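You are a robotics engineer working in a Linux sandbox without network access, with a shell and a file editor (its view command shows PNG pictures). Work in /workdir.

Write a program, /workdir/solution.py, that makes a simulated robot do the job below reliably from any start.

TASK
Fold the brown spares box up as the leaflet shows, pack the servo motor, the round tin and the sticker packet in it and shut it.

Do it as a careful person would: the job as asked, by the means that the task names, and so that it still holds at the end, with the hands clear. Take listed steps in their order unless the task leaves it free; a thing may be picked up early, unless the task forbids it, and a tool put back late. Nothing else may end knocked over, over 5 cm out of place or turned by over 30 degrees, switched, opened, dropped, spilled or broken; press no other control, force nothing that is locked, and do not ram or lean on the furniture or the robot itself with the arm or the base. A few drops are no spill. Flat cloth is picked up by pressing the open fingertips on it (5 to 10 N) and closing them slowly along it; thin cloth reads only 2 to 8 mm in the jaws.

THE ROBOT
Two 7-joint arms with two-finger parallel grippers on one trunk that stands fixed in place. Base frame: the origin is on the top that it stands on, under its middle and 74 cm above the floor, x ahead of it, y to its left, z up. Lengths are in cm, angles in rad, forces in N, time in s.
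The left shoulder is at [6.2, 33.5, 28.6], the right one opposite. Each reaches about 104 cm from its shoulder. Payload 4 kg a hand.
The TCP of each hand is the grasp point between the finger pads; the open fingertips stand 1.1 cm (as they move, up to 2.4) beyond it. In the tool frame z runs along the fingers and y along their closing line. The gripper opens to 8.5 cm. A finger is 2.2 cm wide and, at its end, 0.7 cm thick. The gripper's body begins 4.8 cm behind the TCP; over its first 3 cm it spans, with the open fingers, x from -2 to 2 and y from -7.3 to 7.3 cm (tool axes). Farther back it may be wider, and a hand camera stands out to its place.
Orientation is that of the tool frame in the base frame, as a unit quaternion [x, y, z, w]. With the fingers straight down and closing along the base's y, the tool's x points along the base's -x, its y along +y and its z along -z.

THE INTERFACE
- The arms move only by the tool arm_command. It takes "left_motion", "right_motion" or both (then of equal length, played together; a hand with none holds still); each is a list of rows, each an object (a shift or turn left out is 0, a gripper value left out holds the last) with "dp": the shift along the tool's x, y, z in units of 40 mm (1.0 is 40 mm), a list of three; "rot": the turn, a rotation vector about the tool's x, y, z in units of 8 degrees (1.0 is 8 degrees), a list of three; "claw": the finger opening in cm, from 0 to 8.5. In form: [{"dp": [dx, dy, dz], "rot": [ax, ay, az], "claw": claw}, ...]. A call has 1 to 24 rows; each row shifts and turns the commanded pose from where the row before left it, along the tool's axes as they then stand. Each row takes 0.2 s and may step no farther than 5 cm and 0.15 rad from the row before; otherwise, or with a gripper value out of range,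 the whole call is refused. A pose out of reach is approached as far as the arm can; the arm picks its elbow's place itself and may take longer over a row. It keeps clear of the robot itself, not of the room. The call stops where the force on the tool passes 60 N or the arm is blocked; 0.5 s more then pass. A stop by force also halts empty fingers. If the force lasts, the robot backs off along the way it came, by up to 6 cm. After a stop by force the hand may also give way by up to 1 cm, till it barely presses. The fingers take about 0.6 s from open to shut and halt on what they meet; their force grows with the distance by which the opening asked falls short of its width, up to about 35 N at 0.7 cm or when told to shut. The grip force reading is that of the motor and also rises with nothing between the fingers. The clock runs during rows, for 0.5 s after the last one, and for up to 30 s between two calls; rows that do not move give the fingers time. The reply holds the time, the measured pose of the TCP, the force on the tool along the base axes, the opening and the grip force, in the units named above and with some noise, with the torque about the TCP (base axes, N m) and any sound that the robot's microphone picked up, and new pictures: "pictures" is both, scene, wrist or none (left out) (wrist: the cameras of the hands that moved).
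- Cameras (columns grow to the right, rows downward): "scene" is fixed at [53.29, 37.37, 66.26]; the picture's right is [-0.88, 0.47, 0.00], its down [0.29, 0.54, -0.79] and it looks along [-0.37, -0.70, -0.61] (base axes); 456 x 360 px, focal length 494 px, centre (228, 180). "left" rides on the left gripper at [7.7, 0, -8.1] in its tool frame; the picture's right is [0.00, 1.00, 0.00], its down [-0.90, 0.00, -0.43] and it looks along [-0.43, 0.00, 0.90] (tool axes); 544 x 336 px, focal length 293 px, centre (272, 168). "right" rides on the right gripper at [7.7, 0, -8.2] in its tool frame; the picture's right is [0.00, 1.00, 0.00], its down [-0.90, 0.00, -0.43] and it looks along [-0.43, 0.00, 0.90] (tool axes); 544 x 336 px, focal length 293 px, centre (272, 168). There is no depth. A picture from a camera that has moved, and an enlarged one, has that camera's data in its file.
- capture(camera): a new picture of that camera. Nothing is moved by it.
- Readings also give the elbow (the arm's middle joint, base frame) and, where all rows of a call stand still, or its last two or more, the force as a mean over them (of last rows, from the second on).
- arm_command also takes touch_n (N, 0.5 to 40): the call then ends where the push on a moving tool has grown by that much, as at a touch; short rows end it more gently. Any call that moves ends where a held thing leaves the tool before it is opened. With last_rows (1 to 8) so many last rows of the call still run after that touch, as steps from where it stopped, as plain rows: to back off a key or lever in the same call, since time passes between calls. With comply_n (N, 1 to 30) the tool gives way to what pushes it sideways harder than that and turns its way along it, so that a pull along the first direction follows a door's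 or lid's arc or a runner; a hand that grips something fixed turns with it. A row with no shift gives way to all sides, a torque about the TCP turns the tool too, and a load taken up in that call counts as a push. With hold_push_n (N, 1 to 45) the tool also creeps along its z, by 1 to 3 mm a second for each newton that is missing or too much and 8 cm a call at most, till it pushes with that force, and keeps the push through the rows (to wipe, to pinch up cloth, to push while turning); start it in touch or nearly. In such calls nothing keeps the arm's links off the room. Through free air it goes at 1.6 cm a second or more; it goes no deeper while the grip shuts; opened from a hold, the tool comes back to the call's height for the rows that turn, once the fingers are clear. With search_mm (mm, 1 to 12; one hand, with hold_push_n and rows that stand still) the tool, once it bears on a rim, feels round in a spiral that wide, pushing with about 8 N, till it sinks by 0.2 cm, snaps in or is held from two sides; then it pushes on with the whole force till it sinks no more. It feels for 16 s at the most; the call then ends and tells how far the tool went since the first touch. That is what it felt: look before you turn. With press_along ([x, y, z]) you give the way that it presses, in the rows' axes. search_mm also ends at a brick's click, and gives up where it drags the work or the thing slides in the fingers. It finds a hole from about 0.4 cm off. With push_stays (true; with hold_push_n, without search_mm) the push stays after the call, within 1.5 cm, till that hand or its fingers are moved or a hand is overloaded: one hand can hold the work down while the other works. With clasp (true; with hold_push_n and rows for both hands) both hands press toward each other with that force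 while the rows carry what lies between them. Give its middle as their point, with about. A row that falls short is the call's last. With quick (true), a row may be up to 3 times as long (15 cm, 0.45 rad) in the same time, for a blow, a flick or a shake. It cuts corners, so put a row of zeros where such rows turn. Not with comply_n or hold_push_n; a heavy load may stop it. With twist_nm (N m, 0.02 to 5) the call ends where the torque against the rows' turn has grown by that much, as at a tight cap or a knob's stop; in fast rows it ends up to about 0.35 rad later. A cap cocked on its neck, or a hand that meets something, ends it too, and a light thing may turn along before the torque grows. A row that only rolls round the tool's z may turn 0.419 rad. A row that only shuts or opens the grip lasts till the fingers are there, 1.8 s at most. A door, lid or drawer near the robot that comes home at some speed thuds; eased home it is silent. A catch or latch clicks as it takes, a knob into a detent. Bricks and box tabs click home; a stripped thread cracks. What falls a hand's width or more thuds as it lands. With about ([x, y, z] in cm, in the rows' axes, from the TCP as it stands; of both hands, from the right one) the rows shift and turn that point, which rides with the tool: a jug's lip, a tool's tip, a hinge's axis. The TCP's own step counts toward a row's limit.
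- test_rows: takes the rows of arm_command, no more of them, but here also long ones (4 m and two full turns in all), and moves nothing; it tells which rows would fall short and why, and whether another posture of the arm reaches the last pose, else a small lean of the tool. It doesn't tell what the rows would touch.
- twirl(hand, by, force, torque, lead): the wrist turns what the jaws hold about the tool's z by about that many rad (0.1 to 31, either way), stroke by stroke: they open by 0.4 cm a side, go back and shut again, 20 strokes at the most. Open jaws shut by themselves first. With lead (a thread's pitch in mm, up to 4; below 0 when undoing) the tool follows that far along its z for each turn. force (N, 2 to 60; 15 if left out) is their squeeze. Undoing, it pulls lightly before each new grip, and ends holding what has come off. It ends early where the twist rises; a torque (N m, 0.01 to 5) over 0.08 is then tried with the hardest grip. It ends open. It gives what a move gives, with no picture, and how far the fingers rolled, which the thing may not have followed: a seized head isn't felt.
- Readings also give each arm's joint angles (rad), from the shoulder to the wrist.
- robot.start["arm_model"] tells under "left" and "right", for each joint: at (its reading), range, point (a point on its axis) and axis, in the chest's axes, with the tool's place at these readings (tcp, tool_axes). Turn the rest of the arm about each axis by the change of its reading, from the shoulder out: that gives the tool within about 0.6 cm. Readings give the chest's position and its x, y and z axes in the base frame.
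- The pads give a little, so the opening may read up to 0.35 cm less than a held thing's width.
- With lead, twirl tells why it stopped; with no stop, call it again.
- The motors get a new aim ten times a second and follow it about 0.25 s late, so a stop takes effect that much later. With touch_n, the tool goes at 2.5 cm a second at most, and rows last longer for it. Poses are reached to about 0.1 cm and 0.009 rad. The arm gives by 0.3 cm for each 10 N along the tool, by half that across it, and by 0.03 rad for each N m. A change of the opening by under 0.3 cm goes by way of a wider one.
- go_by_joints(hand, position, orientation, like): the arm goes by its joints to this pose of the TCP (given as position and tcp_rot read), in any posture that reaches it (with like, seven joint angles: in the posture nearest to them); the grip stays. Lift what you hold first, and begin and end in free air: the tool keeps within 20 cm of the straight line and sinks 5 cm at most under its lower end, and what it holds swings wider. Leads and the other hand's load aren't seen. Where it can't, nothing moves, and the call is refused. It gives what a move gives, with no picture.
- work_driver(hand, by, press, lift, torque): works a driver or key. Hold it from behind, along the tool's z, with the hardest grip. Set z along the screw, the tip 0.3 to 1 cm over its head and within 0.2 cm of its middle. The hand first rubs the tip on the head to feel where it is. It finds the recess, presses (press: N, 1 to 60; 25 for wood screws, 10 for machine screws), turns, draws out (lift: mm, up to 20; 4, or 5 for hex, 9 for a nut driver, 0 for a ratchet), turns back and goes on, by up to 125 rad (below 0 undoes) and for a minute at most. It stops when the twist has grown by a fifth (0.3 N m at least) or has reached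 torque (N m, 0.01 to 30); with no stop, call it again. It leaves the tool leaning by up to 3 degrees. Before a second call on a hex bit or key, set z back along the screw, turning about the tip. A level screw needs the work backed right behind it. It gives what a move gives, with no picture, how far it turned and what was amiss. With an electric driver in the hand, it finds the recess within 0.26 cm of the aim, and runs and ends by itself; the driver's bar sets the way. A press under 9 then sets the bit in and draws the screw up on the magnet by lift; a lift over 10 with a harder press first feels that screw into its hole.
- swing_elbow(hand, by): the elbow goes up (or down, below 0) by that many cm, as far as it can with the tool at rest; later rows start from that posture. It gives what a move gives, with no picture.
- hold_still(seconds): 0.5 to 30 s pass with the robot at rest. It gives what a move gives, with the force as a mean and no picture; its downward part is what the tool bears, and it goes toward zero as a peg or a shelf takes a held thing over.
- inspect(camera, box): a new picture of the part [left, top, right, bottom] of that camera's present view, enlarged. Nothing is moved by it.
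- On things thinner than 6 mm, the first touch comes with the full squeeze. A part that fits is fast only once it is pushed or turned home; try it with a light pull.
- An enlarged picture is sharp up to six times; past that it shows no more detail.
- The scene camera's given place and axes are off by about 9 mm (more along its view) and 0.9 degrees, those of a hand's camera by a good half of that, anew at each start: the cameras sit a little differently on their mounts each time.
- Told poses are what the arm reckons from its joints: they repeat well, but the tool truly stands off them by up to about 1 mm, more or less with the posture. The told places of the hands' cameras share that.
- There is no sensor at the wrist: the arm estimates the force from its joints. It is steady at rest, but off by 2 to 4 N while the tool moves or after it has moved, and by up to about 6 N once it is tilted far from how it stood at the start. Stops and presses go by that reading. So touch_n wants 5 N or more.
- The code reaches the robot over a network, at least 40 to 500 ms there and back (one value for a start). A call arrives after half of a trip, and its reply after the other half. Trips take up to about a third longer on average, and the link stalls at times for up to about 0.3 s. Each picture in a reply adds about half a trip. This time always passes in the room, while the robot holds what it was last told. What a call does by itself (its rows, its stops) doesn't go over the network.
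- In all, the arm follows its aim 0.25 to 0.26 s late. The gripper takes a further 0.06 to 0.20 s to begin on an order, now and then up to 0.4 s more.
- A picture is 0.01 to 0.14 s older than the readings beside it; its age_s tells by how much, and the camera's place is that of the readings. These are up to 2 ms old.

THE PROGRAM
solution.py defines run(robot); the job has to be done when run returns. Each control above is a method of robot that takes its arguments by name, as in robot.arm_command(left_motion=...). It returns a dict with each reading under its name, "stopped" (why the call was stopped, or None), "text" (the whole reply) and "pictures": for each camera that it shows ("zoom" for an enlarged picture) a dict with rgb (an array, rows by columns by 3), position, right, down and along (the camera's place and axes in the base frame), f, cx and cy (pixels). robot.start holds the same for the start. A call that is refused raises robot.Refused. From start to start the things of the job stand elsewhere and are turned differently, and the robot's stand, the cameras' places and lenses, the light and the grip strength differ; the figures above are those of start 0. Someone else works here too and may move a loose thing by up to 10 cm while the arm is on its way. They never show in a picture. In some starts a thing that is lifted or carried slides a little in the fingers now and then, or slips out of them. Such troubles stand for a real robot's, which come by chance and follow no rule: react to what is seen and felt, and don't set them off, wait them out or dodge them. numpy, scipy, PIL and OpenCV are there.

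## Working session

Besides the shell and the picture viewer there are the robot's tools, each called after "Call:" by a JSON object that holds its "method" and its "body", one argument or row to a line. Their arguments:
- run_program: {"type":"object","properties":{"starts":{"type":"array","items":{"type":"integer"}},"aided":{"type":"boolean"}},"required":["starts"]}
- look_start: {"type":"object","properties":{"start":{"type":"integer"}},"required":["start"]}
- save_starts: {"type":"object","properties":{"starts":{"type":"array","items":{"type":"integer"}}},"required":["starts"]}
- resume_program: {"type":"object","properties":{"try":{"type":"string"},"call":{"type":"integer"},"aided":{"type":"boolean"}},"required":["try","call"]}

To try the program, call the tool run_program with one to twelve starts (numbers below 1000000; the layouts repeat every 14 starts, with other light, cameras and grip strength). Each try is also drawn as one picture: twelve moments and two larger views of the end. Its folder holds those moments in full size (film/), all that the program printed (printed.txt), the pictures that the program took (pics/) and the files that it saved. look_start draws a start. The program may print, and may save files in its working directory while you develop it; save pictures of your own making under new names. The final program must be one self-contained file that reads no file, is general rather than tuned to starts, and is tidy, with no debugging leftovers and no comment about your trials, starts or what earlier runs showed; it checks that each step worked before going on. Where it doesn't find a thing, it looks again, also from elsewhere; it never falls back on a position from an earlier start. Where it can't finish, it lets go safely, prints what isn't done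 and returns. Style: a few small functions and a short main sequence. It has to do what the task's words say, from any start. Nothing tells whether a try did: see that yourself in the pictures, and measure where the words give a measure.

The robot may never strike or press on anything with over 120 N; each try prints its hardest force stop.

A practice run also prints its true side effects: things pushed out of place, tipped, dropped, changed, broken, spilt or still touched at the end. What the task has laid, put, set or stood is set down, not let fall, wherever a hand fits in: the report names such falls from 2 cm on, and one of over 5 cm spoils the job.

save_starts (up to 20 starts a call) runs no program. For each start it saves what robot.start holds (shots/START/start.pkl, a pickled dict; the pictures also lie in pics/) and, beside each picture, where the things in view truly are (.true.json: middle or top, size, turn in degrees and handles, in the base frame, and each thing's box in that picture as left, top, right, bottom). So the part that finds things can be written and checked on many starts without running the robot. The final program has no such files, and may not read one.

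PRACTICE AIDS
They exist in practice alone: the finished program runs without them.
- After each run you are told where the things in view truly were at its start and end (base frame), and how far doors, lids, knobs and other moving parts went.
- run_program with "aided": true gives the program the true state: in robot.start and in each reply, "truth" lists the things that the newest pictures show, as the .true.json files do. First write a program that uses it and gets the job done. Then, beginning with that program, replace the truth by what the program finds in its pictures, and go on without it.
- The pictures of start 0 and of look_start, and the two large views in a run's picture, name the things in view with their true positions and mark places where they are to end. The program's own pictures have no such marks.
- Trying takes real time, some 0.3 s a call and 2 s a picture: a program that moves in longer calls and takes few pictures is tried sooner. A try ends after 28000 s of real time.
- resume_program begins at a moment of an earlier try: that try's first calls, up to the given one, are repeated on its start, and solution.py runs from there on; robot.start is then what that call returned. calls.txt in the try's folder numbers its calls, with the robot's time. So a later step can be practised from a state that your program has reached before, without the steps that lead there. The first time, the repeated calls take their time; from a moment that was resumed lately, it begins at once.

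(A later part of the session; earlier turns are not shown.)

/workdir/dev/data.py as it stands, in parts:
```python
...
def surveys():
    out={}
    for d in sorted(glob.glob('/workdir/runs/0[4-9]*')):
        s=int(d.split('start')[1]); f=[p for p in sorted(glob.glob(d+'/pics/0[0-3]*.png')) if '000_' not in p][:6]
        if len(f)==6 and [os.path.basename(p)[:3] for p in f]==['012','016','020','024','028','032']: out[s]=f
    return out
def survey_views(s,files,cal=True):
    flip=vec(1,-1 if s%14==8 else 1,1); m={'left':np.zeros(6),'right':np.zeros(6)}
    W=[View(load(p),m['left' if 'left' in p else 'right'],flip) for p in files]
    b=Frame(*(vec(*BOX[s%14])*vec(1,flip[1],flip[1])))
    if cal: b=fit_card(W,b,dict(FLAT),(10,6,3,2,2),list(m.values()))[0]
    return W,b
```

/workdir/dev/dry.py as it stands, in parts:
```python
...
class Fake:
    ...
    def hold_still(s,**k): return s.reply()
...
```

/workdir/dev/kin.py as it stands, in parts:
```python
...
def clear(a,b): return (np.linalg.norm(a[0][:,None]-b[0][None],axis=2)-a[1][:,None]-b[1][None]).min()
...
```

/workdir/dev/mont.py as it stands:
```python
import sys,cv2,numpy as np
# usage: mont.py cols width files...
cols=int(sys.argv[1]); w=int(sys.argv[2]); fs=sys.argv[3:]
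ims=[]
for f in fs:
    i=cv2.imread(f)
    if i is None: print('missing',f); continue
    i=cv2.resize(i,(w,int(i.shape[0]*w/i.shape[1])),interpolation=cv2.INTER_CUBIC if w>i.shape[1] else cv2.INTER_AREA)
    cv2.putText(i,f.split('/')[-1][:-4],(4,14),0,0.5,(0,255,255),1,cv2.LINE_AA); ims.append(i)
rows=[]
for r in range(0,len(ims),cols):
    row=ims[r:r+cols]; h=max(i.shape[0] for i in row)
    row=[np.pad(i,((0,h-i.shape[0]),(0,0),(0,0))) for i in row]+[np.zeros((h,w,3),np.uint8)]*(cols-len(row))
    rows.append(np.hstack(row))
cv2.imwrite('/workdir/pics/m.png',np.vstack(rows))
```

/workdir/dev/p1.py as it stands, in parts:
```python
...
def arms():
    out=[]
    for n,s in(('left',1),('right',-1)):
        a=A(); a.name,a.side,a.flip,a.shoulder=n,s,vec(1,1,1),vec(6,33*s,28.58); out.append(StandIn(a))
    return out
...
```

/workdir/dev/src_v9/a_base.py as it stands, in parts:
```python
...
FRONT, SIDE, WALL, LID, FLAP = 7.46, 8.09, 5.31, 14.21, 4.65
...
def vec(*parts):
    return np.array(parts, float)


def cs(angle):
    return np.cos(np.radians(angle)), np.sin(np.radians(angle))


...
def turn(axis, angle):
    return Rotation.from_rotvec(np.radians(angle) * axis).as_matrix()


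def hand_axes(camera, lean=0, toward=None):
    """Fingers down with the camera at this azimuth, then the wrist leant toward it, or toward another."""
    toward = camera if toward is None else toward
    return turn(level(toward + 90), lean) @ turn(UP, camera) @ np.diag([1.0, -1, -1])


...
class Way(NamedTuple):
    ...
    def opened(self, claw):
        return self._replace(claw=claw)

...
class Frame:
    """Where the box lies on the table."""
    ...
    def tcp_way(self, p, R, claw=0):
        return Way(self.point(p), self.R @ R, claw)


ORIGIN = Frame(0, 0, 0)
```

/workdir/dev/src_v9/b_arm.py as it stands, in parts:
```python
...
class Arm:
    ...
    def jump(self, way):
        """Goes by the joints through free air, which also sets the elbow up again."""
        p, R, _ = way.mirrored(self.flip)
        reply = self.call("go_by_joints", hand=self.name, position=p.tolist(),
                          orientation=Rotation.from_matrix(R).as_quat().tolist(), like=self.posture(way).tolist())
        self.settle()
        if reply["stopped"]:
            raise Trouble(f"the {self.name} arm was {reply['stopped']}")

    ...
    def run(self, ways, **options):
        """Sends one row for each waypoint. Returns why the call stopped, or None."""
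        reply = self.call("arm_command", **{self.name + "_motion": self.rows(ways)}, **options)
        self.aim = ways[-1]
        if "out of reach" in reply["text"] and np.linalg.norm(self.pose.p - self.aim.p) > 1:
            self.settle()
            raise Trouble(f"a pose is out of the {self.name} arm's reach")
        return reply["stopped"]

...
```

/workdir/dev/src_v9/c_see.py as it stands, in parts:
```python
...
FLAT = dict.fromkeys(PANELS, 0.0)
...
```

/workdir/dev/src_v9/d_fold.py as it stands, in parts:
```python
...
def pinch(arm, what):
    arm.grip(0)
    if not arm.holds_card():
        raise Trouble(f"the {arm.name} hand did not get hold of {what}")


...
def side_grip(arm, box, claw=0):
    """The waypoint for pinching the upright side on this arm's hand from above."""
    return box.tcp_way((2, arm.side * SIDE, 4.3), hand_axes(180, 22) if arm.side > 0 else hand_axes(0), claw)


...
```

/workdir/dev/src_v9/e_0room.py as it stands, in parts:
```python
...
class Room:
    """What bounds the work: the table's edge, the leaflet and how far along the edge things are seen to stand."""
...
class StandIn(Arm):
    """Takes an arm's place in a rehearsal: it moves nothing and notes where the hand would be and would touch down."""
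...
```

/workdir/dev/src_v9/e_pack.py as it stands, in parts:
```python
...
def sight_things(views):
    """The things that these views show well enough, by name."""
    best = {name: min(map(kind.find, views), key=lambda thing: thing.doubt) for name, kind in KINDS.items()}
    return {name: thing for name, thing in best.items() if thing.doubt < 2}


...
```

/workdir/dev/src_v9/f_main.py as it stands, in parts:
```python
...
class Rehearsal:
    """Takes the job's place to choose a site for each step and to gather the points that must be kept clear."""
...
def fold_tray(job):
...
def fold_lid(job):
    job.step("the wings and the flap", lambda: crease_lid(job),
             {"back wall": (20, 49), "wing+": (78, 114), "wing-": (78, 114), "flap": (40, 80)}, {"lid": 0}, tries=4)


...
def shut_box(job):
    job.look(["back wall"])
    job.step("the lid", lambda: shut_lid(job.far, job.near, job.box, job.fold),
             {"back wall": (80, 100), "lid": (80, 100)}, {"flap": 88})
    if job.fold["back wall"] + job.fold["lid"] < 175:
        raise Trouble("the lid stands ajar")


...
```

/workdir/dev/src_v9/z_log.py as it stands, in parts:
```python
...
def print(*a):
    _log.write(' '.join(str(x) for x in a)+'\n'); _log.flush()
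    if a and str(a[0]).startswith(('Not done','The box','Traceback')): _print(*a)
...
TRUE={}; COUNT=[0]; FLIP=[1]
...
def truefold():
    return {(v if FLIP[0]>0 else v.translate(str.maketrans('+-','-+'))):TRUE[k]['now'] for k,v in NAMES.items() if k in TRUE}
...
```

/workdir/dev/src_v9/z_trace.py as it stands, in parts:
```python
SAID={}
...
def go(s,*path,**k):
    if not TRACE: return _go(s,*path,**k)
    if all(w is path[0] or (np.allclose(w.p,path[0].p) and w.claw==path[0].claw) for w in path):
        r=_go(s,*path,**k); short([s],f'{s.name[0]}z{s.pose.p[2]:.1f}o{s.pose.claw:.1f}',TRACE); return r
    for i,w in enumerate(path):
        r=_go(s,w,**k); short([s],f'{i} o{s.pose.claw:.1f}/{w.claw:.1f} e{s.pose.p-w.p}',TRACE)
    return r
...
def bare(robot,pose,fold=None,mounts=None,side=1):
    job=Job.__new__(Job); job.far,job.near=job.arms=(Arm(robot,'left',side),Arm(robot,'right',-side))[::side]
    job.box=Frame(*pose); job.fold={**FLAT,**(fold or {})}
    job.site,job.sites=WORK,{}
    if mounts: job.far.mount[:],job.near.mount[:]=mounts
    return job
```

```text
start 611: the program ran to its end; ended at 1176 s after 406 calls; force stops 0; side effects: none; picture: runs/092_start611/film.png
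truly, at the start (base frame, cm): brown spares box middle [25.9, -15.9, 0.1], turned 106.0 degrees; servo motor middle [33.8, -39.2, 1.0], turned 120.0 degrees; brown spares box inside top [25.8, -15.9, 0.2], turned 106.0 degrees; round tin middle [24.7, -37.4, 1.0], turned 89.0 degrees; sticker packet middle [15.6, -37.3, 0.9], turned 70.0 degrees; brown spares box left front ear middle [38.6, -23.3, 0.1], turned to -0.0 degrees (shut 90.0, open 0.0); brown spares box inner wall middle [41.1, -11.5, 0.1], turned to -0.0 degrees (shut 90.0, open 0.0); brown spares box wall top middle [38.4, -12.2, 0.1], turned to -0.0 degrees (shut 90.0, open 0.0); brown spares box left side middle [28.9, -26.2, 0.1], turned to -0.0 degrees (shut 90.0, open 0.0); brown spares box front wall middle [35.6, -13.0, 0.1], turned to -0.0 degrees (shut 90.0, open 0.0); brown spares box right front ear middle [32.7, -2.7, 0.1], turned to -0.0 degrees (shut 90.0, open 0.0); brown spares box left back ear middle [19.2, -29.0, 0.1], turned to 0.0 degrees (shut 90.0, open 0.0); brown spares box right side middle [22.9, -5.5, 0.1], turned to -0.0 degrees (shut 90.0, open 0.0); brown spares box left lid wing middle [9.2, -30.9, 0.1], turned to 0.0 degrees (shut 90.0, open 0.0)
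truly, at the end (base frame, cm): brown spares box right lid wing middle [35.9, -8.2, 3.4], turned to 93.1 degrees (shut 90.0, open 0.0); brown spares box right side middle [36.1, -7.7, 2.8], turned to 90.4 degrees (shut 90.0, open 0.0); brown spares box left lid wing middle [36.5, -23.4, 3.4], turned to 95.1 degrees (shut 90.0, open 0.0); brown spares box left side middle [36.7, -23.9, 2.8], turned to 89.5 degrees (shut 90.0, open 0.0); brown spares box lid middle [35.8, -15.8, 5.5], turned to 91.7 degrees (shut 90.0, open 0.0); brown spares box wall top middle [43.6, -15.5, 5.4], turned to 91.5 degrees (shut 90.0, open 0.0); brown spares box back wall middle [28.8, -16.1, 2.8], turned to 87.7 degrees (shut 90.0, open 0.0); brown spares box lid flap middle [43.0, -15.5, 3.3], turned to 88.1 degrees (shut 90.0, open 0.0); brown spares box inner wall middle [43.3, -15.5, 2.8], turned to 87.8 degrees (shut 90.0, open 0.0); brown spares box front wall middle [43.8, -15.5, 2.8], turned to 89.5 degrees (shut 90.0, open 0.0); red t-shirt middle [22.5, 29.8, 2.6], its own corners (two of the hem, then the upper outer ends) [[28.0, 32.1, 0.6], [25.4, 27.4, 0.2], [21.6, 33.1, 0.1], [22.6, 15.2, 0.7]], the middle of its top edge [18.5, 26.0, 0.2], 20% lying open
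truly, parts that move: brown spares box left front ear turns from 90 (shut) to 0 (open) degrees: -0 at the start, -21.3 to 157.6 on the way, 89.6 at the end; brown spares box inner wall turns from 90 (shut) to 0 (open) degrees: -0 at the start, -0.1 to 136.1 on the way, 87.8 at the end; brown spares box wall top turns from 90 (shut) to 0 (open) degrees: -0 at the start, -0.1 to 92.3 on the way, 91.5 at the end; brown spares box left side turns from 90 (shut) to 0 (open) degrees: -0 at the start, -0 to 146.7 on the way, 89.5 at the end; brown spares box front wall turns from 90 (shut) to 0 (open) degrees: -0 at the start, -0.1 to 90.5 on the way, 89.5 at the end; brown spares box right front ear turns from 90 (shut) to 0 (open) degrees: -0 at the start, -19.6 to 159.4 on the way, 89.6 at the end; brown spares box left back ear turns from 90 (shut) to 0 (open) degrees: 0 at the start, -21.3 to 160.9 on the way, 89.5 at the end; brown spares box right side turns from 90 (shut) to 0 (open) degrees: -0 at the start, -0 to 146.1 on the way, 90.4 at the end
The box is folded, packed and shut.

start 612: the program ran to its end; ended at 1079 s after 382 calls; force stops 0; side effects: none; picture: runs/092_start612/film.png
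truly, at the start (base frame, cm): brown spares box middle [26.1, -20.7, 0.1], turned 106.0 degrees; servo motor middle [33.0, -41.1, 1.0], turned -68.0 degrees; brown spares box inside top [26.0, -20.7, 0.2], turned 106.0 degrees; round tin middle [40.7, -43.9, 1.0], turned -127.0 degrees; sticker packet middle [22.9, -41.7, 0.9], turned 119.0 degrees; brown spares box right front ear middle [32.9, -7.5, 0.1], turned to -0.0 degrees (shut 90.0, open 0.0); brown spares box inner wall middle [41.4, -16.3, 0.1], turned to -0.0 degrees (shut 90.0, open 0.0); brown spares box wall top middle [38.6, -17.0, 0.1], turned to -0.0 degrees (shut 90.0, open 0.0); brown spares box front wall middle [35.9, -17.9, 0.1], turned to -0.0 degrees (shut 90.0, open 0.0); brown spares box right side middle [23.1, -10.3, 0.1], turned to -0.0 degrees (shut 90.0, open 0.0); brown spares box left front ear middle [38.9, -28.1, 0.1], turned to -0.0 degrees (shut 90.0, open 0.0); brown spares box right back ear middle [13.5, -13.2, 0.1], turned to 0.0 degrees (shut 90.0, open 0.0); brown spares box left side middle [29.1, -31.0, 0.1], turned to -0.0 degrees (shut 90.0, open 0.0); brown spares box back wall middle [16.4, -23.5, 0.1], turned to -0.0 degrees (shut 90.0, open 0.0); brown spares box left back ear middle [19.5, -33.8, 0.1], turned to 0.0 degrees (shut 90.0, open 0.0); brown spares box right lid wing middle [4.0, -16.9, 0.1], turned to 0.0 degrees (shut 90.0, open 0.0)
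truly, at the end (base frame, cm): brown spares box left lid wing middle [36.4, -23.9, 3.3], turned to 96.4 degrees (shut 90.0, open 0.0); brown spares box right lid wing middle [36.5, -8.7, 3.3], turned to 93.4 degrees (shut 90.0, open 0.0); brown spares box left side middle [36.6, -24.5, 2.8], turned to 89.7 degrees (shut 90.0, open 0.0); brown spares box right side middle [36.7, -8.2, 2.8], turned to 90.0 degrees (shut 90.0, open 0.0); brown spares box lid middle [36.1, -16.3, 5.4], turned to 92.5 degrees (shut 90.0, open 0.0); brown spares box back wall middle [29.1, -16.3, 2.8], turned to 87.8 degrees (shut 90.0, open 0.0); brown spares box wall top middle [43.9, -16.4, 5.4], turned to 91.8 degrees (shut 90.0, open 0.0); brown spares box lid flap middle [43.3, -16.4, 3.1], turned to 87.4 degrees (shut 90.0, open 0.0); brown spares box inner wall middle [43.6, -16.4, 2.8], turned to 87.4 degrees (shut 90.0, open 0.0); brown spares box front wall middle [44.2, -16.4, 2.8], turned to 89.5 degrees (shut 90.0, open 0.0); red t-shirt middle [22.5, 29.8, 2.6], its own corners (two of the hem, then the upper outer ends) [[28.0, 32.1, 0.6], [25.4, 27.4, 0.2], [21.6, 33.1, 0.1], [22.6, 15.2, 0.7]], the middle of its top edge [18.5, 26.0, 0.2], 20% lying open
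truly, parts that move: brown spares box right front ear turns from 90 (shut) to 0 (open) degrees: -0 at the start, -20.2 to 160.1 on the way, 89.6 at the end; brown spares box inner wall turns from 90 (shut) to 0 (open) degrees: -0 at the start, -0.1 to 129.8 on the way, 87.4 at the end; brown spares box wall top turns from 90 (shut) to 0 (open) degrees: -0 at the start, -0.1 to 92.7 on the way, 91.8 at the end; brown spares box front wall turns from 90 (shut) to 0 (open) degrees: -0 at the start, -0 to 90.5 on the way, 89.5 at the end; brown spares box right side turns from 90 (shut) to 0 (open) degrees: -0 at the start, -0 to 146.3 on the way, 90 at the end; brown spares box left front ear turns from 90 (shut) to 0 (open) degrees: -0 at the start, -22.4 to 158.2 on the way, 89.6 at the end; brown spares box right back ear turns from 90 (shut) to 0 (open) degrees: 0 at the start, -20.2 to 160.5 on the way, 89.5 at the end; brown spares box left side turns from 90 (shut) to 0 (open) degrees: -0 at the start, -0 to 147 on the way, 89.7 at the end
The box is folded, packed and shut.

start 613: the program ran to its end; ended at 997 s after 403 calls; force stops 0; side effects: none; picture: runs/092_start613/film.png
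truly, at the start (base frame, cm): brown spares box middle [28.2, -26.9, 0.1], turned 107.0 degrees; servo motor middle [38.0, -48.4, 1.0], turned 120.0 degrees; brown spares box inside top [28.1, -26.9, 0.2], turned 107.0 degrees; round tin middle [27.6, -47.3, 1.0], turned -157.0 degrees; sticker packet middle [19.8, -48.0, 0.9], turned -157.0 degrees; brown spares box right front ear middle [34.7, -13.6, 0.1], turned to -0.0 degrees (shut 90.0, open 0.0); brown spares box inner wall middle [43.4, -22.2, 0.1], turned to -0.0 degrees (shut 90.0, open 0.0); brown spares box wall top middle [40.6, -23.0, 0.1], turned to -0.0 degrees (shut 90.0, open 0.0); brown spares box front wall middle [37.9, -23.9, 0.1], turned to -0.0 degrees (shut 90.0, open 0.0); brown spares box right side middle [25.0, -16.6, 0.1], turned to -0.0 degrees (shut 90.0, open 0.0); brown spares box left front ear middle [41.1, -34.1, 0.1], turned to -0.0 degrees (shut 90.0, open 0.0); brown spares box left side middle [31.4, -37.2, 0.1], turned to -0.0 degrees (shut 90.0, open 0.0); brown spares box left back ear middle [21.8, -40.1, 0.1], turned to 0.0 degrees (shut 90.0, open 0.0); brown spares box right back ear middle [15.4, -19.6, 0.1], turned to 0.0 degrees (shut 90.0, open 0.0); brown spares box back wall middle [18.5, -29.9, 0.1], turned to -0.0 degrees (shut 90.0, open 0.0); red t-shirt middle [22.5, 19.8, 2.6], its own corners (two of the hem, then the upper outer ends) [[28.0, 22.1, 0.6], [25.4, 17.4, 0.2], [21.6, 23.1, 0.1], [22.6, 5.2, 0.7]], the middle of its top edge [18.5, 16.0, 0.2], 20% lying open
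truly, at the end (base frame, cm): brown spares box right lid wing middle [37.1, -8.4, 3.3], turned to 92.9 degrees (shut 90.0, open 0.0); brown spares box left lid wing middle [37.0, -23.6, 3.3], turned to 94.2 degrees (shut 90.0, open 0.0); brown spares box right side middle [37.3, -7.9, 2.8], turned to 89.9 degrees (shut 90.0, open 0.0); brown spares box left side middle [37.2, -24.2, 2.8], turned to 89.3 degrees (shut 90.0, open 0.0); brown spares box lid middle [36.7, -16.0, 5.4], turned to 92.3 degrees (shut 90.0, open 0.0); brown spares box back wall middle [29.7, -16.0, 2.8], turned to 87.8 degrees (shut 90.0, open 0.0); brown spares box wall top middle [44.5, -16.1, 5.4], turned to 90.8 degrees (shut 90.0, open 0.0); red t-shirt middle [22.5, 19.8, 2.6], its own corners (two of the hem, then the upper outer ends) [[28.0, 22.1, 0.6], [25.4, 17.4, 0.2], [21.6, 23.1, 0.1], [22.6, 5.2, 0.7]], the middle of its top edge [18.5, 16.0, 0.2], 20% lying open; brown spares box lid flap middle [43.9, -16.1, 3.1], turned to 87.5 degrees (shut 90.0, open 0.0); brown spares box inner wall middle [44.2, -16.1, 2.8], turned to 88.4 degrees (shut 90.0, open 0.0); brown spares box front wall middle [44.7, -16.1, 2.8], turned to 89.5 degrees (shut 90.0, open 0.0)
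truly, parts that move: brown spares box right front ear turns from 90 (shut) to 0 (open) degrees: -0 at the start, -19.9 to 161.1 on the way, 89.6 at the end; brown spares box inner wall turns from 90 (shut) to 0 (open) degrees: -0 at the start, -0 to 136.7 on the way, 88.4 at the end; brown spares box wall top turns from 90 (shut) to 0 (open) degrees: -0 at the start, -0 to 91.6 on the way, 90.8 at the end; brown spares box front wall turns from 90 (shut) to 0 (open) degrees: -0 at the start, -0.1 to 90.5 on the way, 89.5 at the end; brown spares box right side turns from 90 (shut) to 0 (open) degrees: -0 at the start, -0 to 146.2 on the way, 89.9 at the end; brown spares box left front ear turns from 90 (shut) to 0 (open) degrees: -0 at the start, -22.3 to 158.8 on the way, 89.6 at the end; brown spares box left side turns from 90 (shut) to 0 (open) degrees: -0 at the start, -0 to 147 on the way, 89.3 at the end; brown spares box left back ear turns from 90 (shut) to 0 (open) degrees: 0 at the start, -22.3 to 159.8 on the way, 89.5 at the end
The box is folded, packed and shut.
```

```bash
cd /workdir; cat dev/ends.py; sed -n 335,480p runs/092_start610/calls.txt | tr '\n' ';' | sed 's/arm_command/A/g; s/go_by_joints/J/g; s/ s / /g; s/capture/C/g'; ls runs/092_start610/pics | grep png | tail -40 | tr '\n' ' '; python3 dev/ends.py 092; cp pics/m.png pics/ends092.png
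```

```text
import sys,glob,os
from PIL import Image,ImageDraw
ds=[d for d in sorted(glob.glob(f'runs/{sys.argv[1]}_*')) if len(glob.glob(d+'/pics/*.png'))>20]
w,h=272,200; m=Image.new('RGB',(4*w,h*((len(ds)+1)//2)))
for i,d in enumerate(ds):
    near='left' if int(d.split('start')[1])%14==8 else 'right'
    fs=sorted(glob.glob(d+f'/pics/*_{near}.png'))
    for j,f in enumerate(fs[-2:]):
        im=Image.open(f).crop((136,30,408,230)); ImageDraw.Draw(im).text((3,3),d.split('_')[1],fill='yellow')
        m.paste(im,((i%2*2+j)*w,i//2*h))
m.save('pics/m.png')
335 842.7 A;336 844.3 A;337 845.6 A;338 846.8 A;339 848.1 A;340 849.5 A;341 851.5 J;342 853.3 A;343 857.7 J;344 859.5 A;345 859.5 C;346 859.6 C;347 863.5 J;348 865.3 A;349 866.8 A;350 868.4 A;351 869.9 A;352 871.3 A;353 874.1 J;354 875.9 A;355 877.1 J;356 878.3 A;357 878.3 C;358 878.5 C;359 880.7 J;360 892.7 J;361 894.4 A;362 896.0 A;363 898.9 A;364 901.3 A;365 905.3 A;366 906.7 A;367 908.4 A;368 910.0 A;369 911.1 A;370 914.9 A;371 916.4 A;372 918.0 A;373 919.5 A;374 921.6 A;375 924.2 J;376 925.4 A;377 937.1 J;378 938.7 A;379 938.7 C;380 938.8 C;381 942.2 J;382 954.1 J;383 955.9 A;384 957.4 A;385 960.4 A;386 962.7 A;387 966.8 A;388 968.1 A;389 969.9 A;390 971.2 A;391 972.4 A;392 976.1 A;393 977.5 A;394 978.8 A;395 980.4 A;396 982.3 A;397 984.9 J;398 986.1 A;399 997.8 J;400 999.4 A;401 999.4 C;402 999.5 C;403 1002.8 J;404 1014.8 J;405 1016.7 A;406 1018.3 A;407 1021.2 A;408 1023.6 A;409 1027.6 A;410 1029.0 A;411 1029.9 A;412 1030.9 A;413 1031.8 A;414 1032.8 A;415 1034.3 A;416 1036.9 A;417 1038.8 A;418 1038.9 C;419 1039.0 C;420 1041.1 A;421 1042.6 A;422 1050.9 J;423 1053.2 J;424 1055.0 J;425 1059.3 A;426 1067.8 hold_still;427 1070.4 A;428 1070.4 C;429 1070.5 C;430 1082.4 J;431 1085.3 A;432 1086.9 A;433 1088.4 A;434 1091.2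 A;435 1092.3 A;436 1093.7 A;437 1098.6 J;438 1100.7 J;439 1102.0 J;440 1106.4 A;441 1114.9 hold_still;442 1117.5 A;443 1117.5 C;444 1117.7 C;445 1125.0 J;446 1126.8 A;447 1128.7 A;448 1130.2 A;449 1131.6 A;450 1133.3 A;451 1134.7 A;452 1138.7 A;453 1143.2 hold_still;454 1145.1 A;455 1146.5 A;456 1149.2 A;457 1150.7 A;458 1154.4 J;459 1156.1 A;460 1157.8 J;461 1159.5 A;462 1159.6 C;463 1159.7 C;464 1173.5 J;465 1175.2 A;466 1176.8 A;467 1179.1 A;468 1180.5 A;469 1182.0 A;470 1193.3 J;471 1195.2 A;472 1195.3 C;473 1196.5 A;474 1198.1 A;475 1199.2 A;476 1200.6 A;183_left.png 204_right.png 205_left.png 223_right.png 224_left.png 235_right.png 236_left.png 254_right.png 255_left.png 273_right.png 274_left.png 292_right.png 293_left.png 304_right.png 305_left.png 320_right.png 321_left.png 332_right.png 333_left.png 354_right.png 355_left.png 366_right.png 367_left.png 393_right.png 394_left.png 405_right.png 406_left.png 428_right.png 429_left.png 451_right.png 452_left.png 469_right.png 470_left.png 480_right.png 481_left.png 495_right.png 496_left.png 515_right.png 516_left.png 527_right.png 
```

View /workdir/runs/092_start610/film.png

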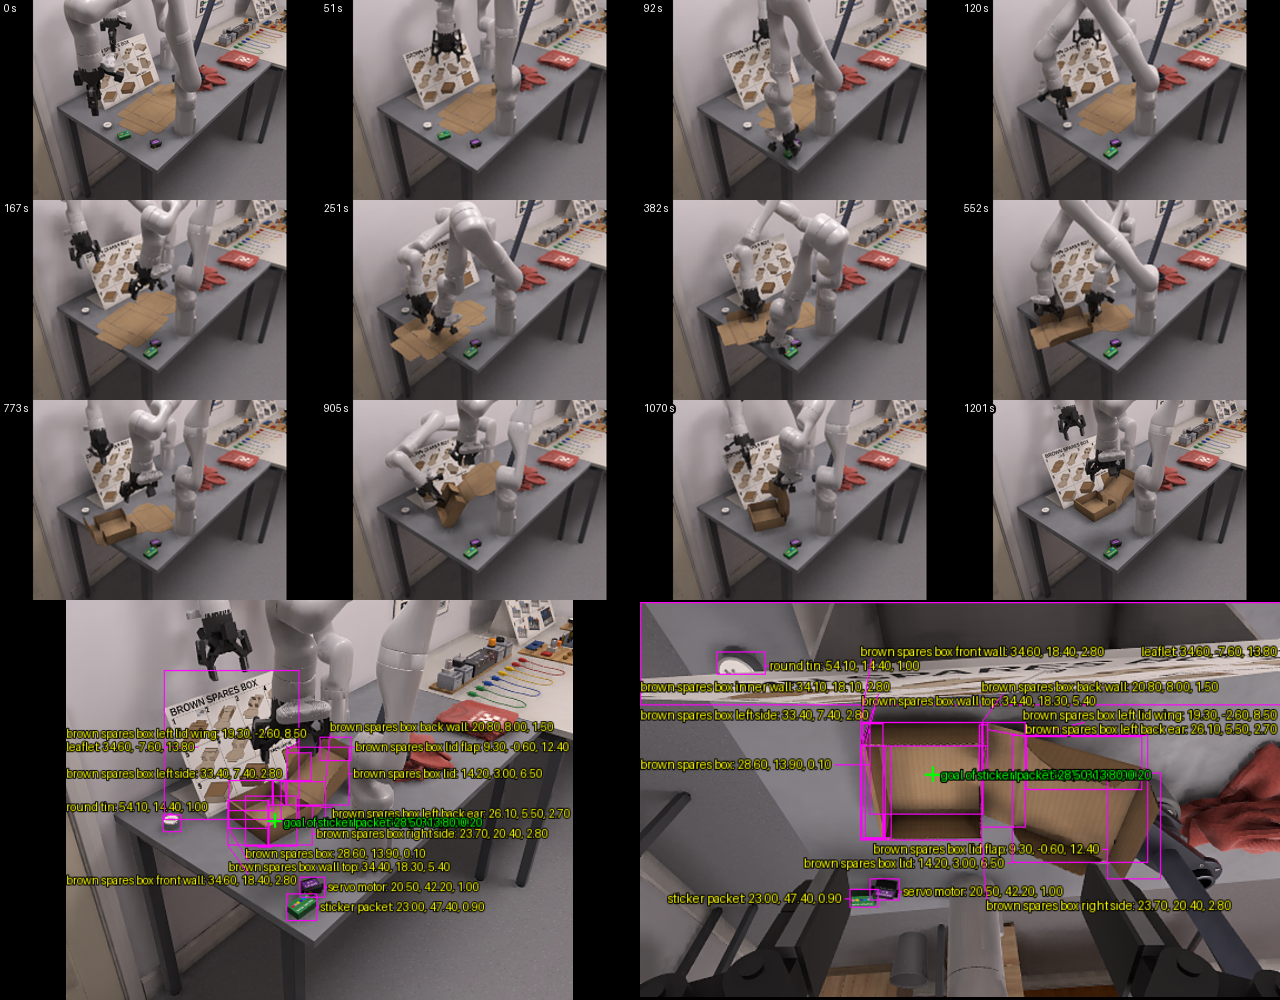

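```bash
cd /workdir && sed -i "s/if str(s%14) not in sys.argv\[1:\] or.*/if s%14!=8 or s<200: continue/" dev/p8.py && timeout 300 python3 dev/p8.py 8 2>&1 | cut -c1-150 | awk '/^[0-9]/{print; n=0; next} {a[++n]=$0; if(n>=10) print}'; python3 dev/mont.py 3 520 runs/092_start610/film/*905s.png runs/092_start610/pics/393_right.png runs/092_start610/pics/394_left.png runs/092_start610/pics/405_right.png runs/092_start610/pics/406_left.png runs/092_start610/pics/429_left.png
```

```text
204 8 [ 60.6 -16.4 -44. ] borne sunk gap card2 feet3 farreach farupper nearreach nearupper ball
218 8 [ 61.  -16.5 -44.6] borne sunk gap card2 feet3 farreach farupper nearreach nearupper ball
232 8 [ 60.9 -16.3 -44.5] borne sunk gap card2 feet3 farreach farupper nearreach nearupper ball
316 8 [ 61.2 -16.4 -45. ] borne sunk gap card2 feet3 farreach farupper nearreach nearupper ball
512 8 [ 60.5 -16.4 -44. ] borne sunk gap card2 feet3 farreach farupper nearreach nearupper ball
526 8 [ 61.2 -16.3 -45.3] borne sunk gap card2 feet3 farreach farupper nearreach nearupper ball
610 8 [ 61.2 -16.3 -45.6] borne sunk gap card2 feet3 farreach farupper nearreach nearupper ball
```

View /workdir/pics/m.png

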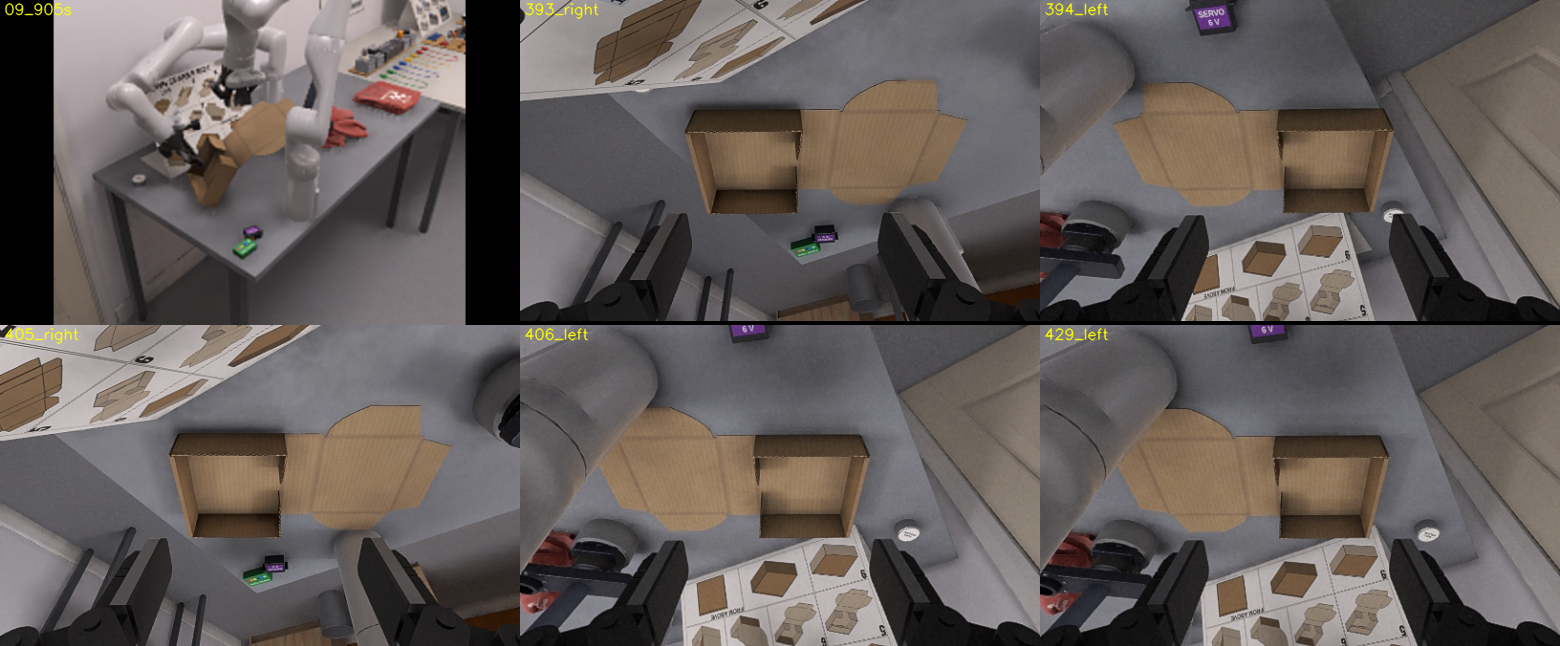

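View /workdir/pics/ends092.png

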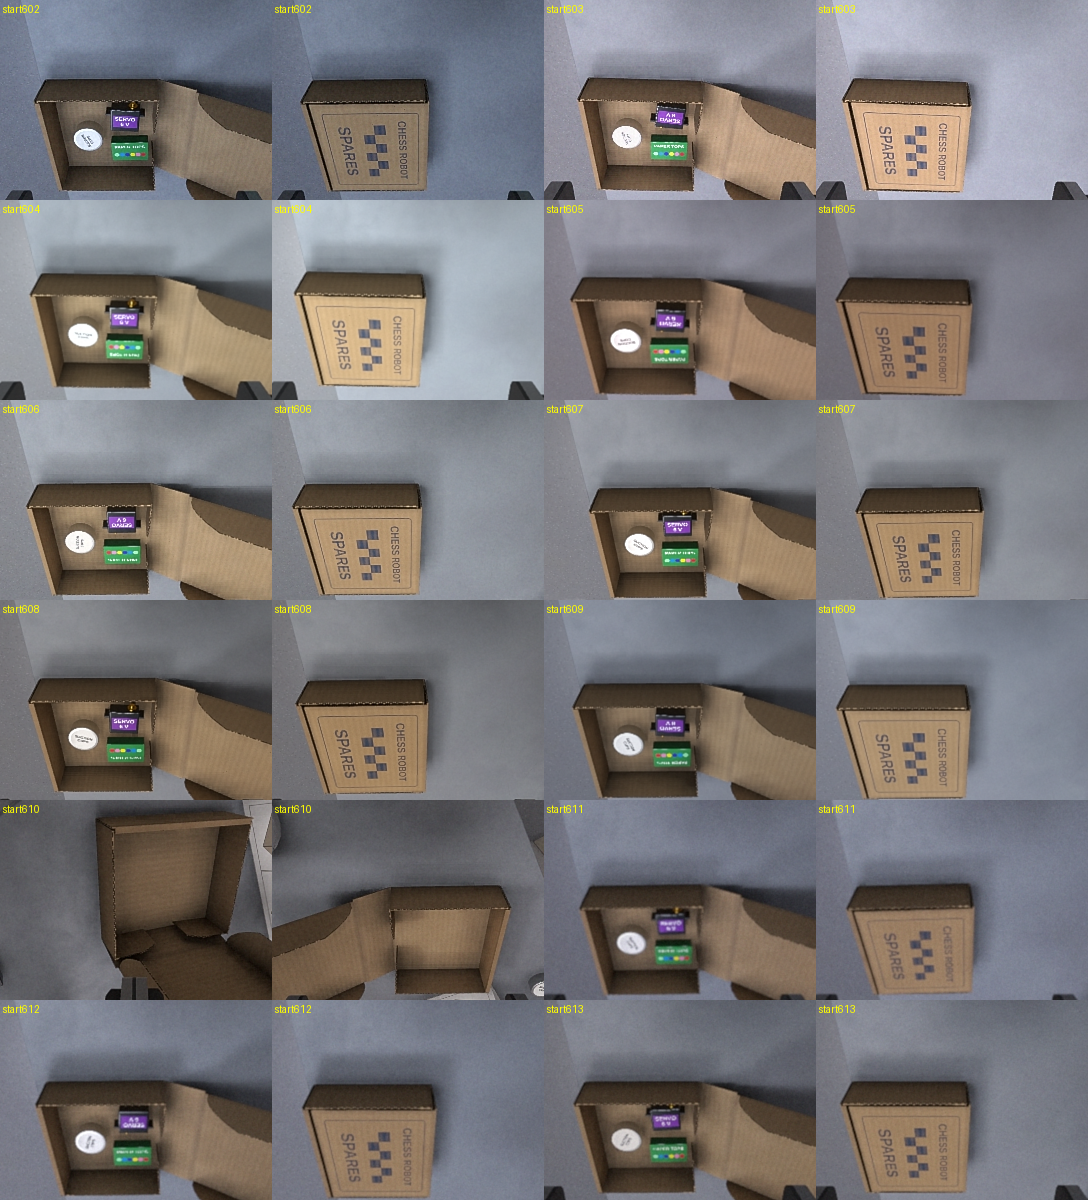

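```bash
cd /workdir && python3 -c "
from PIL import Image
import glob
im=Image.open(glob.glob('runs/092_start610/film/*905s.png')[0]); print(im.size); im.crop((130,0,430,290)).resize((900,870),Image.LANCZOS).save('pics/m.png')"
cat > dev/p13.py <<'E'
exec(open('/workdir/dev/data.py').read())
class A: pass
from multiprocessing import Pool
def one(a):
    s,f=a; W,b=survey_views(s,f); job=A(); job.arms=[]
    for n,sd in(('left',1),('right',-1)):
        a=A(); a.name,a.side,a.flip,a.shoulder=n,sd,vec(1,1,1),vec(6,33*sd,28.58); job.arms.append(StandIn(a))
    T=sight_things(W); job.box,job.fold,job.room=b,dict(FLAT),Room(W,b,T.values())
    r=Rehearsal(job); fold_tray(r); keep=(r.start.pose,r.usual.pose,dict(r.fold)); fold_lid(r); shut_box(r)
    return s,keep,(job.room.edge.pose,job.room.leaflet.pose),f'{s} {job.room.leaflet.pose}'+' '.join(str(x.pose) for x in list(r.sites.values())[-3:])
if __name__=='__main__':
    S=surveys(); L=[(s,f) for s,f in S.items() if s%14==8 and s>100]; R=[]
    for l in Pool(2).imap(one,L): print(l[-1],flush=True); R.append(l[:-1])
    pickle.dump(R,open('/tmp/l8.pkl','wb'))
E
timeout 200 python3 dev/p13.py
```

```text
(640, 400)
106 [  34.    7. -132.][ 38.  -25.   -9.8] [ 32.5 -22.  -13.8] [ 29.  -14.5 -37.8]
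120 [  33.7    7.  -131. ][ 38.  -25.  -10.1] [ 33.5 -22.5 -14.1] [ 38.5 -23.    3.9]
134 [  33.7    7.  -131. ][ 38.  -25.   -9.8] [ 32.5 -22.  -13.8] [ 30.  -15.  -35.8]
148 [  34.     6.7 -130. ][ 38.  -24.5 -12.4] [ 33.5 -22.5 -14.4] [ 38.  -23.    1.6]
204 [  34.     6.7 -130. ][ 38.  -24.5 -13. ] [ 33.  -22.5 -15. ] [ 38.5 -23.5   5. ]
218 [  34.     6.7 -131. ][ 38.  -25.   -9.6] [ 33.  -22.5 -15.6] [ 38.5 -23.5   4.4]
232 [  33.7    7.  -131. ][ 38.  -25.   -9.5] [ 33.  -22.5 -15.5] [ 30.  -15.  -35.5]
316 [  33.3    7.3 -130. ][ 38. -25. -10.] [ 33. -22. -14.] [ 38.5 -23.    4. ]
512 [  33.7    7.  -130. ][ 38.  -24.5 -13. ] [ 33.  -22.5 -15. ] [ 38.5 -23.    3. ]
526 [  34.    7. -131.][ 38.  -25.  -10.3] [ 33.5 -22.5 -14.3] [ 38.5 -23.    3.7]
610 [  34.    7. -132.][ 38.  -24.5 -12.6] [ 32.5 -21.5 -12.6] [ 28.5 -14.  -36.6]
```

View /workdir/pics/m.png

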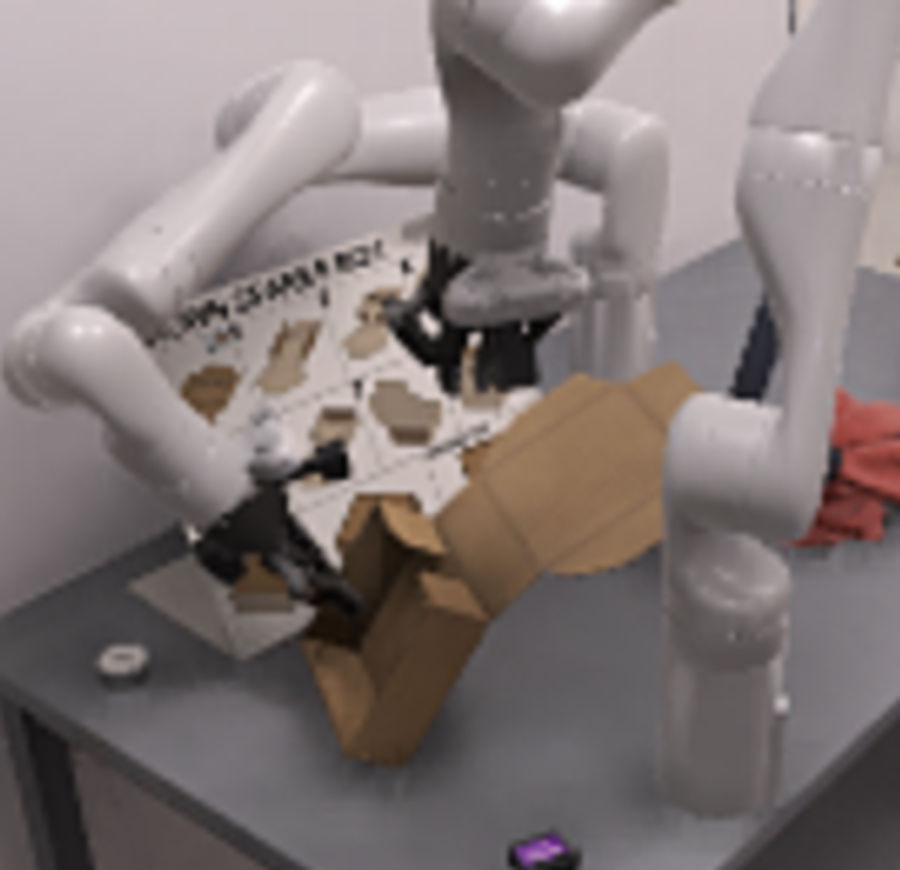

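```bash
cd /workdir && cat > src/z_x.py <<'E'
def _run(robot):
    job=bare(robot,(0,0,0),{},side=-1); far,near=job.arms; near.aim=near.aim.opened(0)
    def tipped(tilt, claw=0):
        R, grip = turn(V, tilt), side_grip(far, ORIGIN)
        p = vec(-FRONT, 0, 2 * FRONT * cs(tilt)[1] + 0.02 * min(tilt, 10)) + R @ (grip.p + FRONT * U)
        return box.tcp_way(p, R @ grip.R, claw)
    pinch(far,'side')
    for name,w in (('old',((-5,-20,36),hand_axes(-90,27))),('new',((-5,-9,38),hand_axes(-90)))):
        near.jump(Frame(32.5,-21.5,-12.6).tcp_way(*w)); r=robot.hold_still(seconds=0.5); print(name,np.round(r['left_joint angles'],2),np.array(r['left_elbow']))
        for pose in ((32.7,-21.5,-12.6),(32.1,-21.8,-12.6),(31.7,-22.2,-11.5)):
            box=Frame(*pose); far.go(tipped(0),step=1.5,swing=0.05)
            SAID.clear(); far.go(*map(tipped,(10,20,35,50,59)),step=1.5,swing=0.1)
            robot.capture(camera='scene'); f=truefold(); b=TRUE['brown spares box']; print('  ',pose,f['back wall'],f['lid'],f['wing-'],b['tilt'],b['centre'])
            far.go(*map(tipped,(50,35,20,10,0)),step=1.5,swing=0.1)
E
dev/mk.sh src/[a-f]_*.py src/z_log.py src/z_trace.py src/z_x.py
```

```text
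(no output)
```

Call:
{"method": "resume_program", "body": {
  "try": "083_start512",
  "call": 370,
  "aided": true
}}

```text
start 512: the program ran to its end; ended at 947 s after 8 calls; force stops 0; side effects: spares right dust is still touched; spares left side is still touched; picture: runs/093_start512/film.png
truly, at the start (base frame, cm): brown spares box middle [19.9, 16.3, 0.1], turned 140.0 degrees; servo motor middle [20.5, 42.2, 1.0], turned 19.0 degrees; brown spares box inside top [19.8, 16.2, 0.2], turned 140.0 degrees; round tin middle [42.2, 27.6, 1.0], turned 11.0 degrees; sticker packet middle [34.4, 35.1, 0.9], turned 19.0 degrees; leaflet middle [34.3, -7.0, 13.8], turned -139.0 degrees; brown spares box left side middle [28.1, 9.4, 0.1], turned to -0.0 degrees (shut 90.0, open 0.0); brown spares box left front ear middle [34.6, 17.1, 0.1], turned to -0.0 degrees (shut 90.0, open 0.0); brown spares box left back ear middle [21.6, 1.7, 0.1], turned to 0.0 degrees (shut 90.0, open 0.0); brown spares box front wall middle [26.4, 24.0, 0.1], turned to -0.0 degrees (shut 90.0, open 0.0); brown spares box wall top middle [28.3, 26.2, 0.1], turned to -0.0 degrees (shut 90.0, open 0.0); brown spares box inner wall middle [30.1, 28.4, 0.1], turned to -0.0 degrees (shut 90.0, open 0.0); brown spares box back wall middle [13.4, 8.6, 0.1], turned to -0.0 degrees (shut 90.0, open 0.0); brown spares box left lid wing middle [14.3, -5.5, 0.1], turned to 0.0 degrees (shut 90.0, open 0.0); brown spares box right side middle [11.7, 23.2, 0.1], turned to -0.0 degrees (shut 90.0, open 0.0); brown spares box lid middle [7.1, 1.1, 0.1], turned to 0.0 degrees (shut 90.0, open 0.0)
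truly, at the end (base frame, cm): brown spares box middle [29.0, 20.6, 6.7], turned 104.0 degrees; servo motor middle [20.5, 42.2, 1.0], turned 19.0 degrees; brown spares box inside top [29.0, 20.6, 6.9], turned 104.0 degrees; round tin middle [23.5, 49.4, 1.0], turned 54.0 degrees; sticker packet middle [53.8, 14.1, 0.9], turned -21.0 degrees; brown spares box left side middle [33.1, 13.3, 8.1], turned to 89.3 degrees (shut 90.0, open 0.0); brown spares box left front ear middle [36.1, 17.0, 1.9], turned to 89.6 degrees (shut 90.0, open 0.0); brown spares box inner wall middle [34.7, 22.0, 2.1], turned to 87.3 degrees (shut 90.0, open 0.0); brown spares box left back ear middle [29.0, 15.2, 14.1], turned to 94.9 degrees (shut 90.0, open 0.0); brown spares box wall top middle [37.0, 22.6, 3.3], turned to 92.0 degrees (shut 90.0, open 0.0); brown spares box front wall middle [34.9, 22.1, 1.7], turned to 89.5 degrees (shut 90.0, open 0.0); brown spares box back wall middle [23.2, 19.2, 14.7], turned to -22.0 degrees (shut 90.0, open 0.0); brown spares box right back ear middle [26.3, 25.4, 14.2], turned to 92.3 degrees (shut 90.0, open 0.0); brown spares box right side middle [29.2, 29.0, 8.1], turned to 89.9 degrees (shut 90.0, open 0.0); leaflet middle [34.3, -7.0, 13.8], turned -139.0 degrees; brown spares box left lid wing middle [16.8, 7.5, 19.4], turned to 0.1 degrees (shut 90.0, open 0.0)
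truly, parts that move: brown spares box left side turns from 90 (shut) to 0 (open) degrees: -0 at the start, -0 to 89.9 on the way, 89.3 at the end; brown spares box left front ear turns from 90 (shut) to 0 (open) degrees: -0 at the start, -0 to 89.6 on the way, 89.6 at the end; brown spares box left back ear turns from 90 (shut) to 0 (open) degrees: 0 at the start, 0 to 94.9 on the way, 94.9 at the end; brown spares box front wall turns from 90 (shut) to 0 (open) degrees: -0 at the start, -0 to 89.5 on the way, 89.5 at the end; brown spares box wall top turns from 90 (shut) to 0 (open) degrees: -0 at the start, -0 to 92 on the way, 92 at the end; brown spares box inner wall turns from 90 (shut) to 0 (open) degrees: -0 at the start, -0 to 87.3 on the way, 87.3 at the end; brown spares box back wall turns from 90 (shut) to 0 (open) degrees: -0 at the start, -22 to -0 on the way, -22 at the end; brown spares box left lid wing turns from 90 (shut) to 0 (open) degrees: 0 at the start, 0 to 0.1 on the way, 0.1 at the end
Traceback (most recent call last):
  File "solution.py", line 1517, in run
    try: _run(Spy(robot))
         ~~~~^^^^^^^^^^^^
  File "solution.py", line 1566, in _run
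    robot.capture(camera='scene'); f=truefold(); b=TRUE['brown spares box']; print('  ',pose,f['back wall'],f['lid'],f['wing-'],b['tilt'],b['centre'])
                                                                                                            ~^^^^^^^
KeyError: 'lid'
```

```bash
cd /workdir && cat runs/093_start512/log.txt; cp dev/solution_v9.py solution.py
```

```text
old [-1.  -0.1  0.   1.9 -0.3  1.7 -0.8] [ 2.3 28.6 70.3]
Traceback (most recent call last):
  File "solution.py", line 1517, in run
    try: _run(Spy(robot))
         ~~~~^^^^^^^^^^^^
  File "solution.py", line 1566, in _run
    robot.capture(camera='scene'); f=truefold(); b=TRUE['brown spares box']; print('  ',pose,f['back wall'],f['lid'],f['wing-'],b['tilt'],b['centre'])
                                                                                                            ~^^^^^^^
KeyError: 'lid'
```

```bash
cd /workdir && sed -i "s/f\['back wall'\],f\['lid'\],f\['wing-'\]/f.get('back wall'),f.get('lid'),f.get('wing-')/; s/for name,w in (('old',((-5,-20,36),hand_axes(-90,27))),/for name,w in (('lean',((-5,-5,38),hand_axes(-90,12))),/; s/robot.capture(camera='scene');/TRUE.clear(); robot.capture(camera='scene'); robot.capture(camera='left');/" src/z_x.py && dev/mk.sh src/[a-f]_*.py src/z_log.py src/z_trace.py src/z_x.py
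```

```text
(no output)
```

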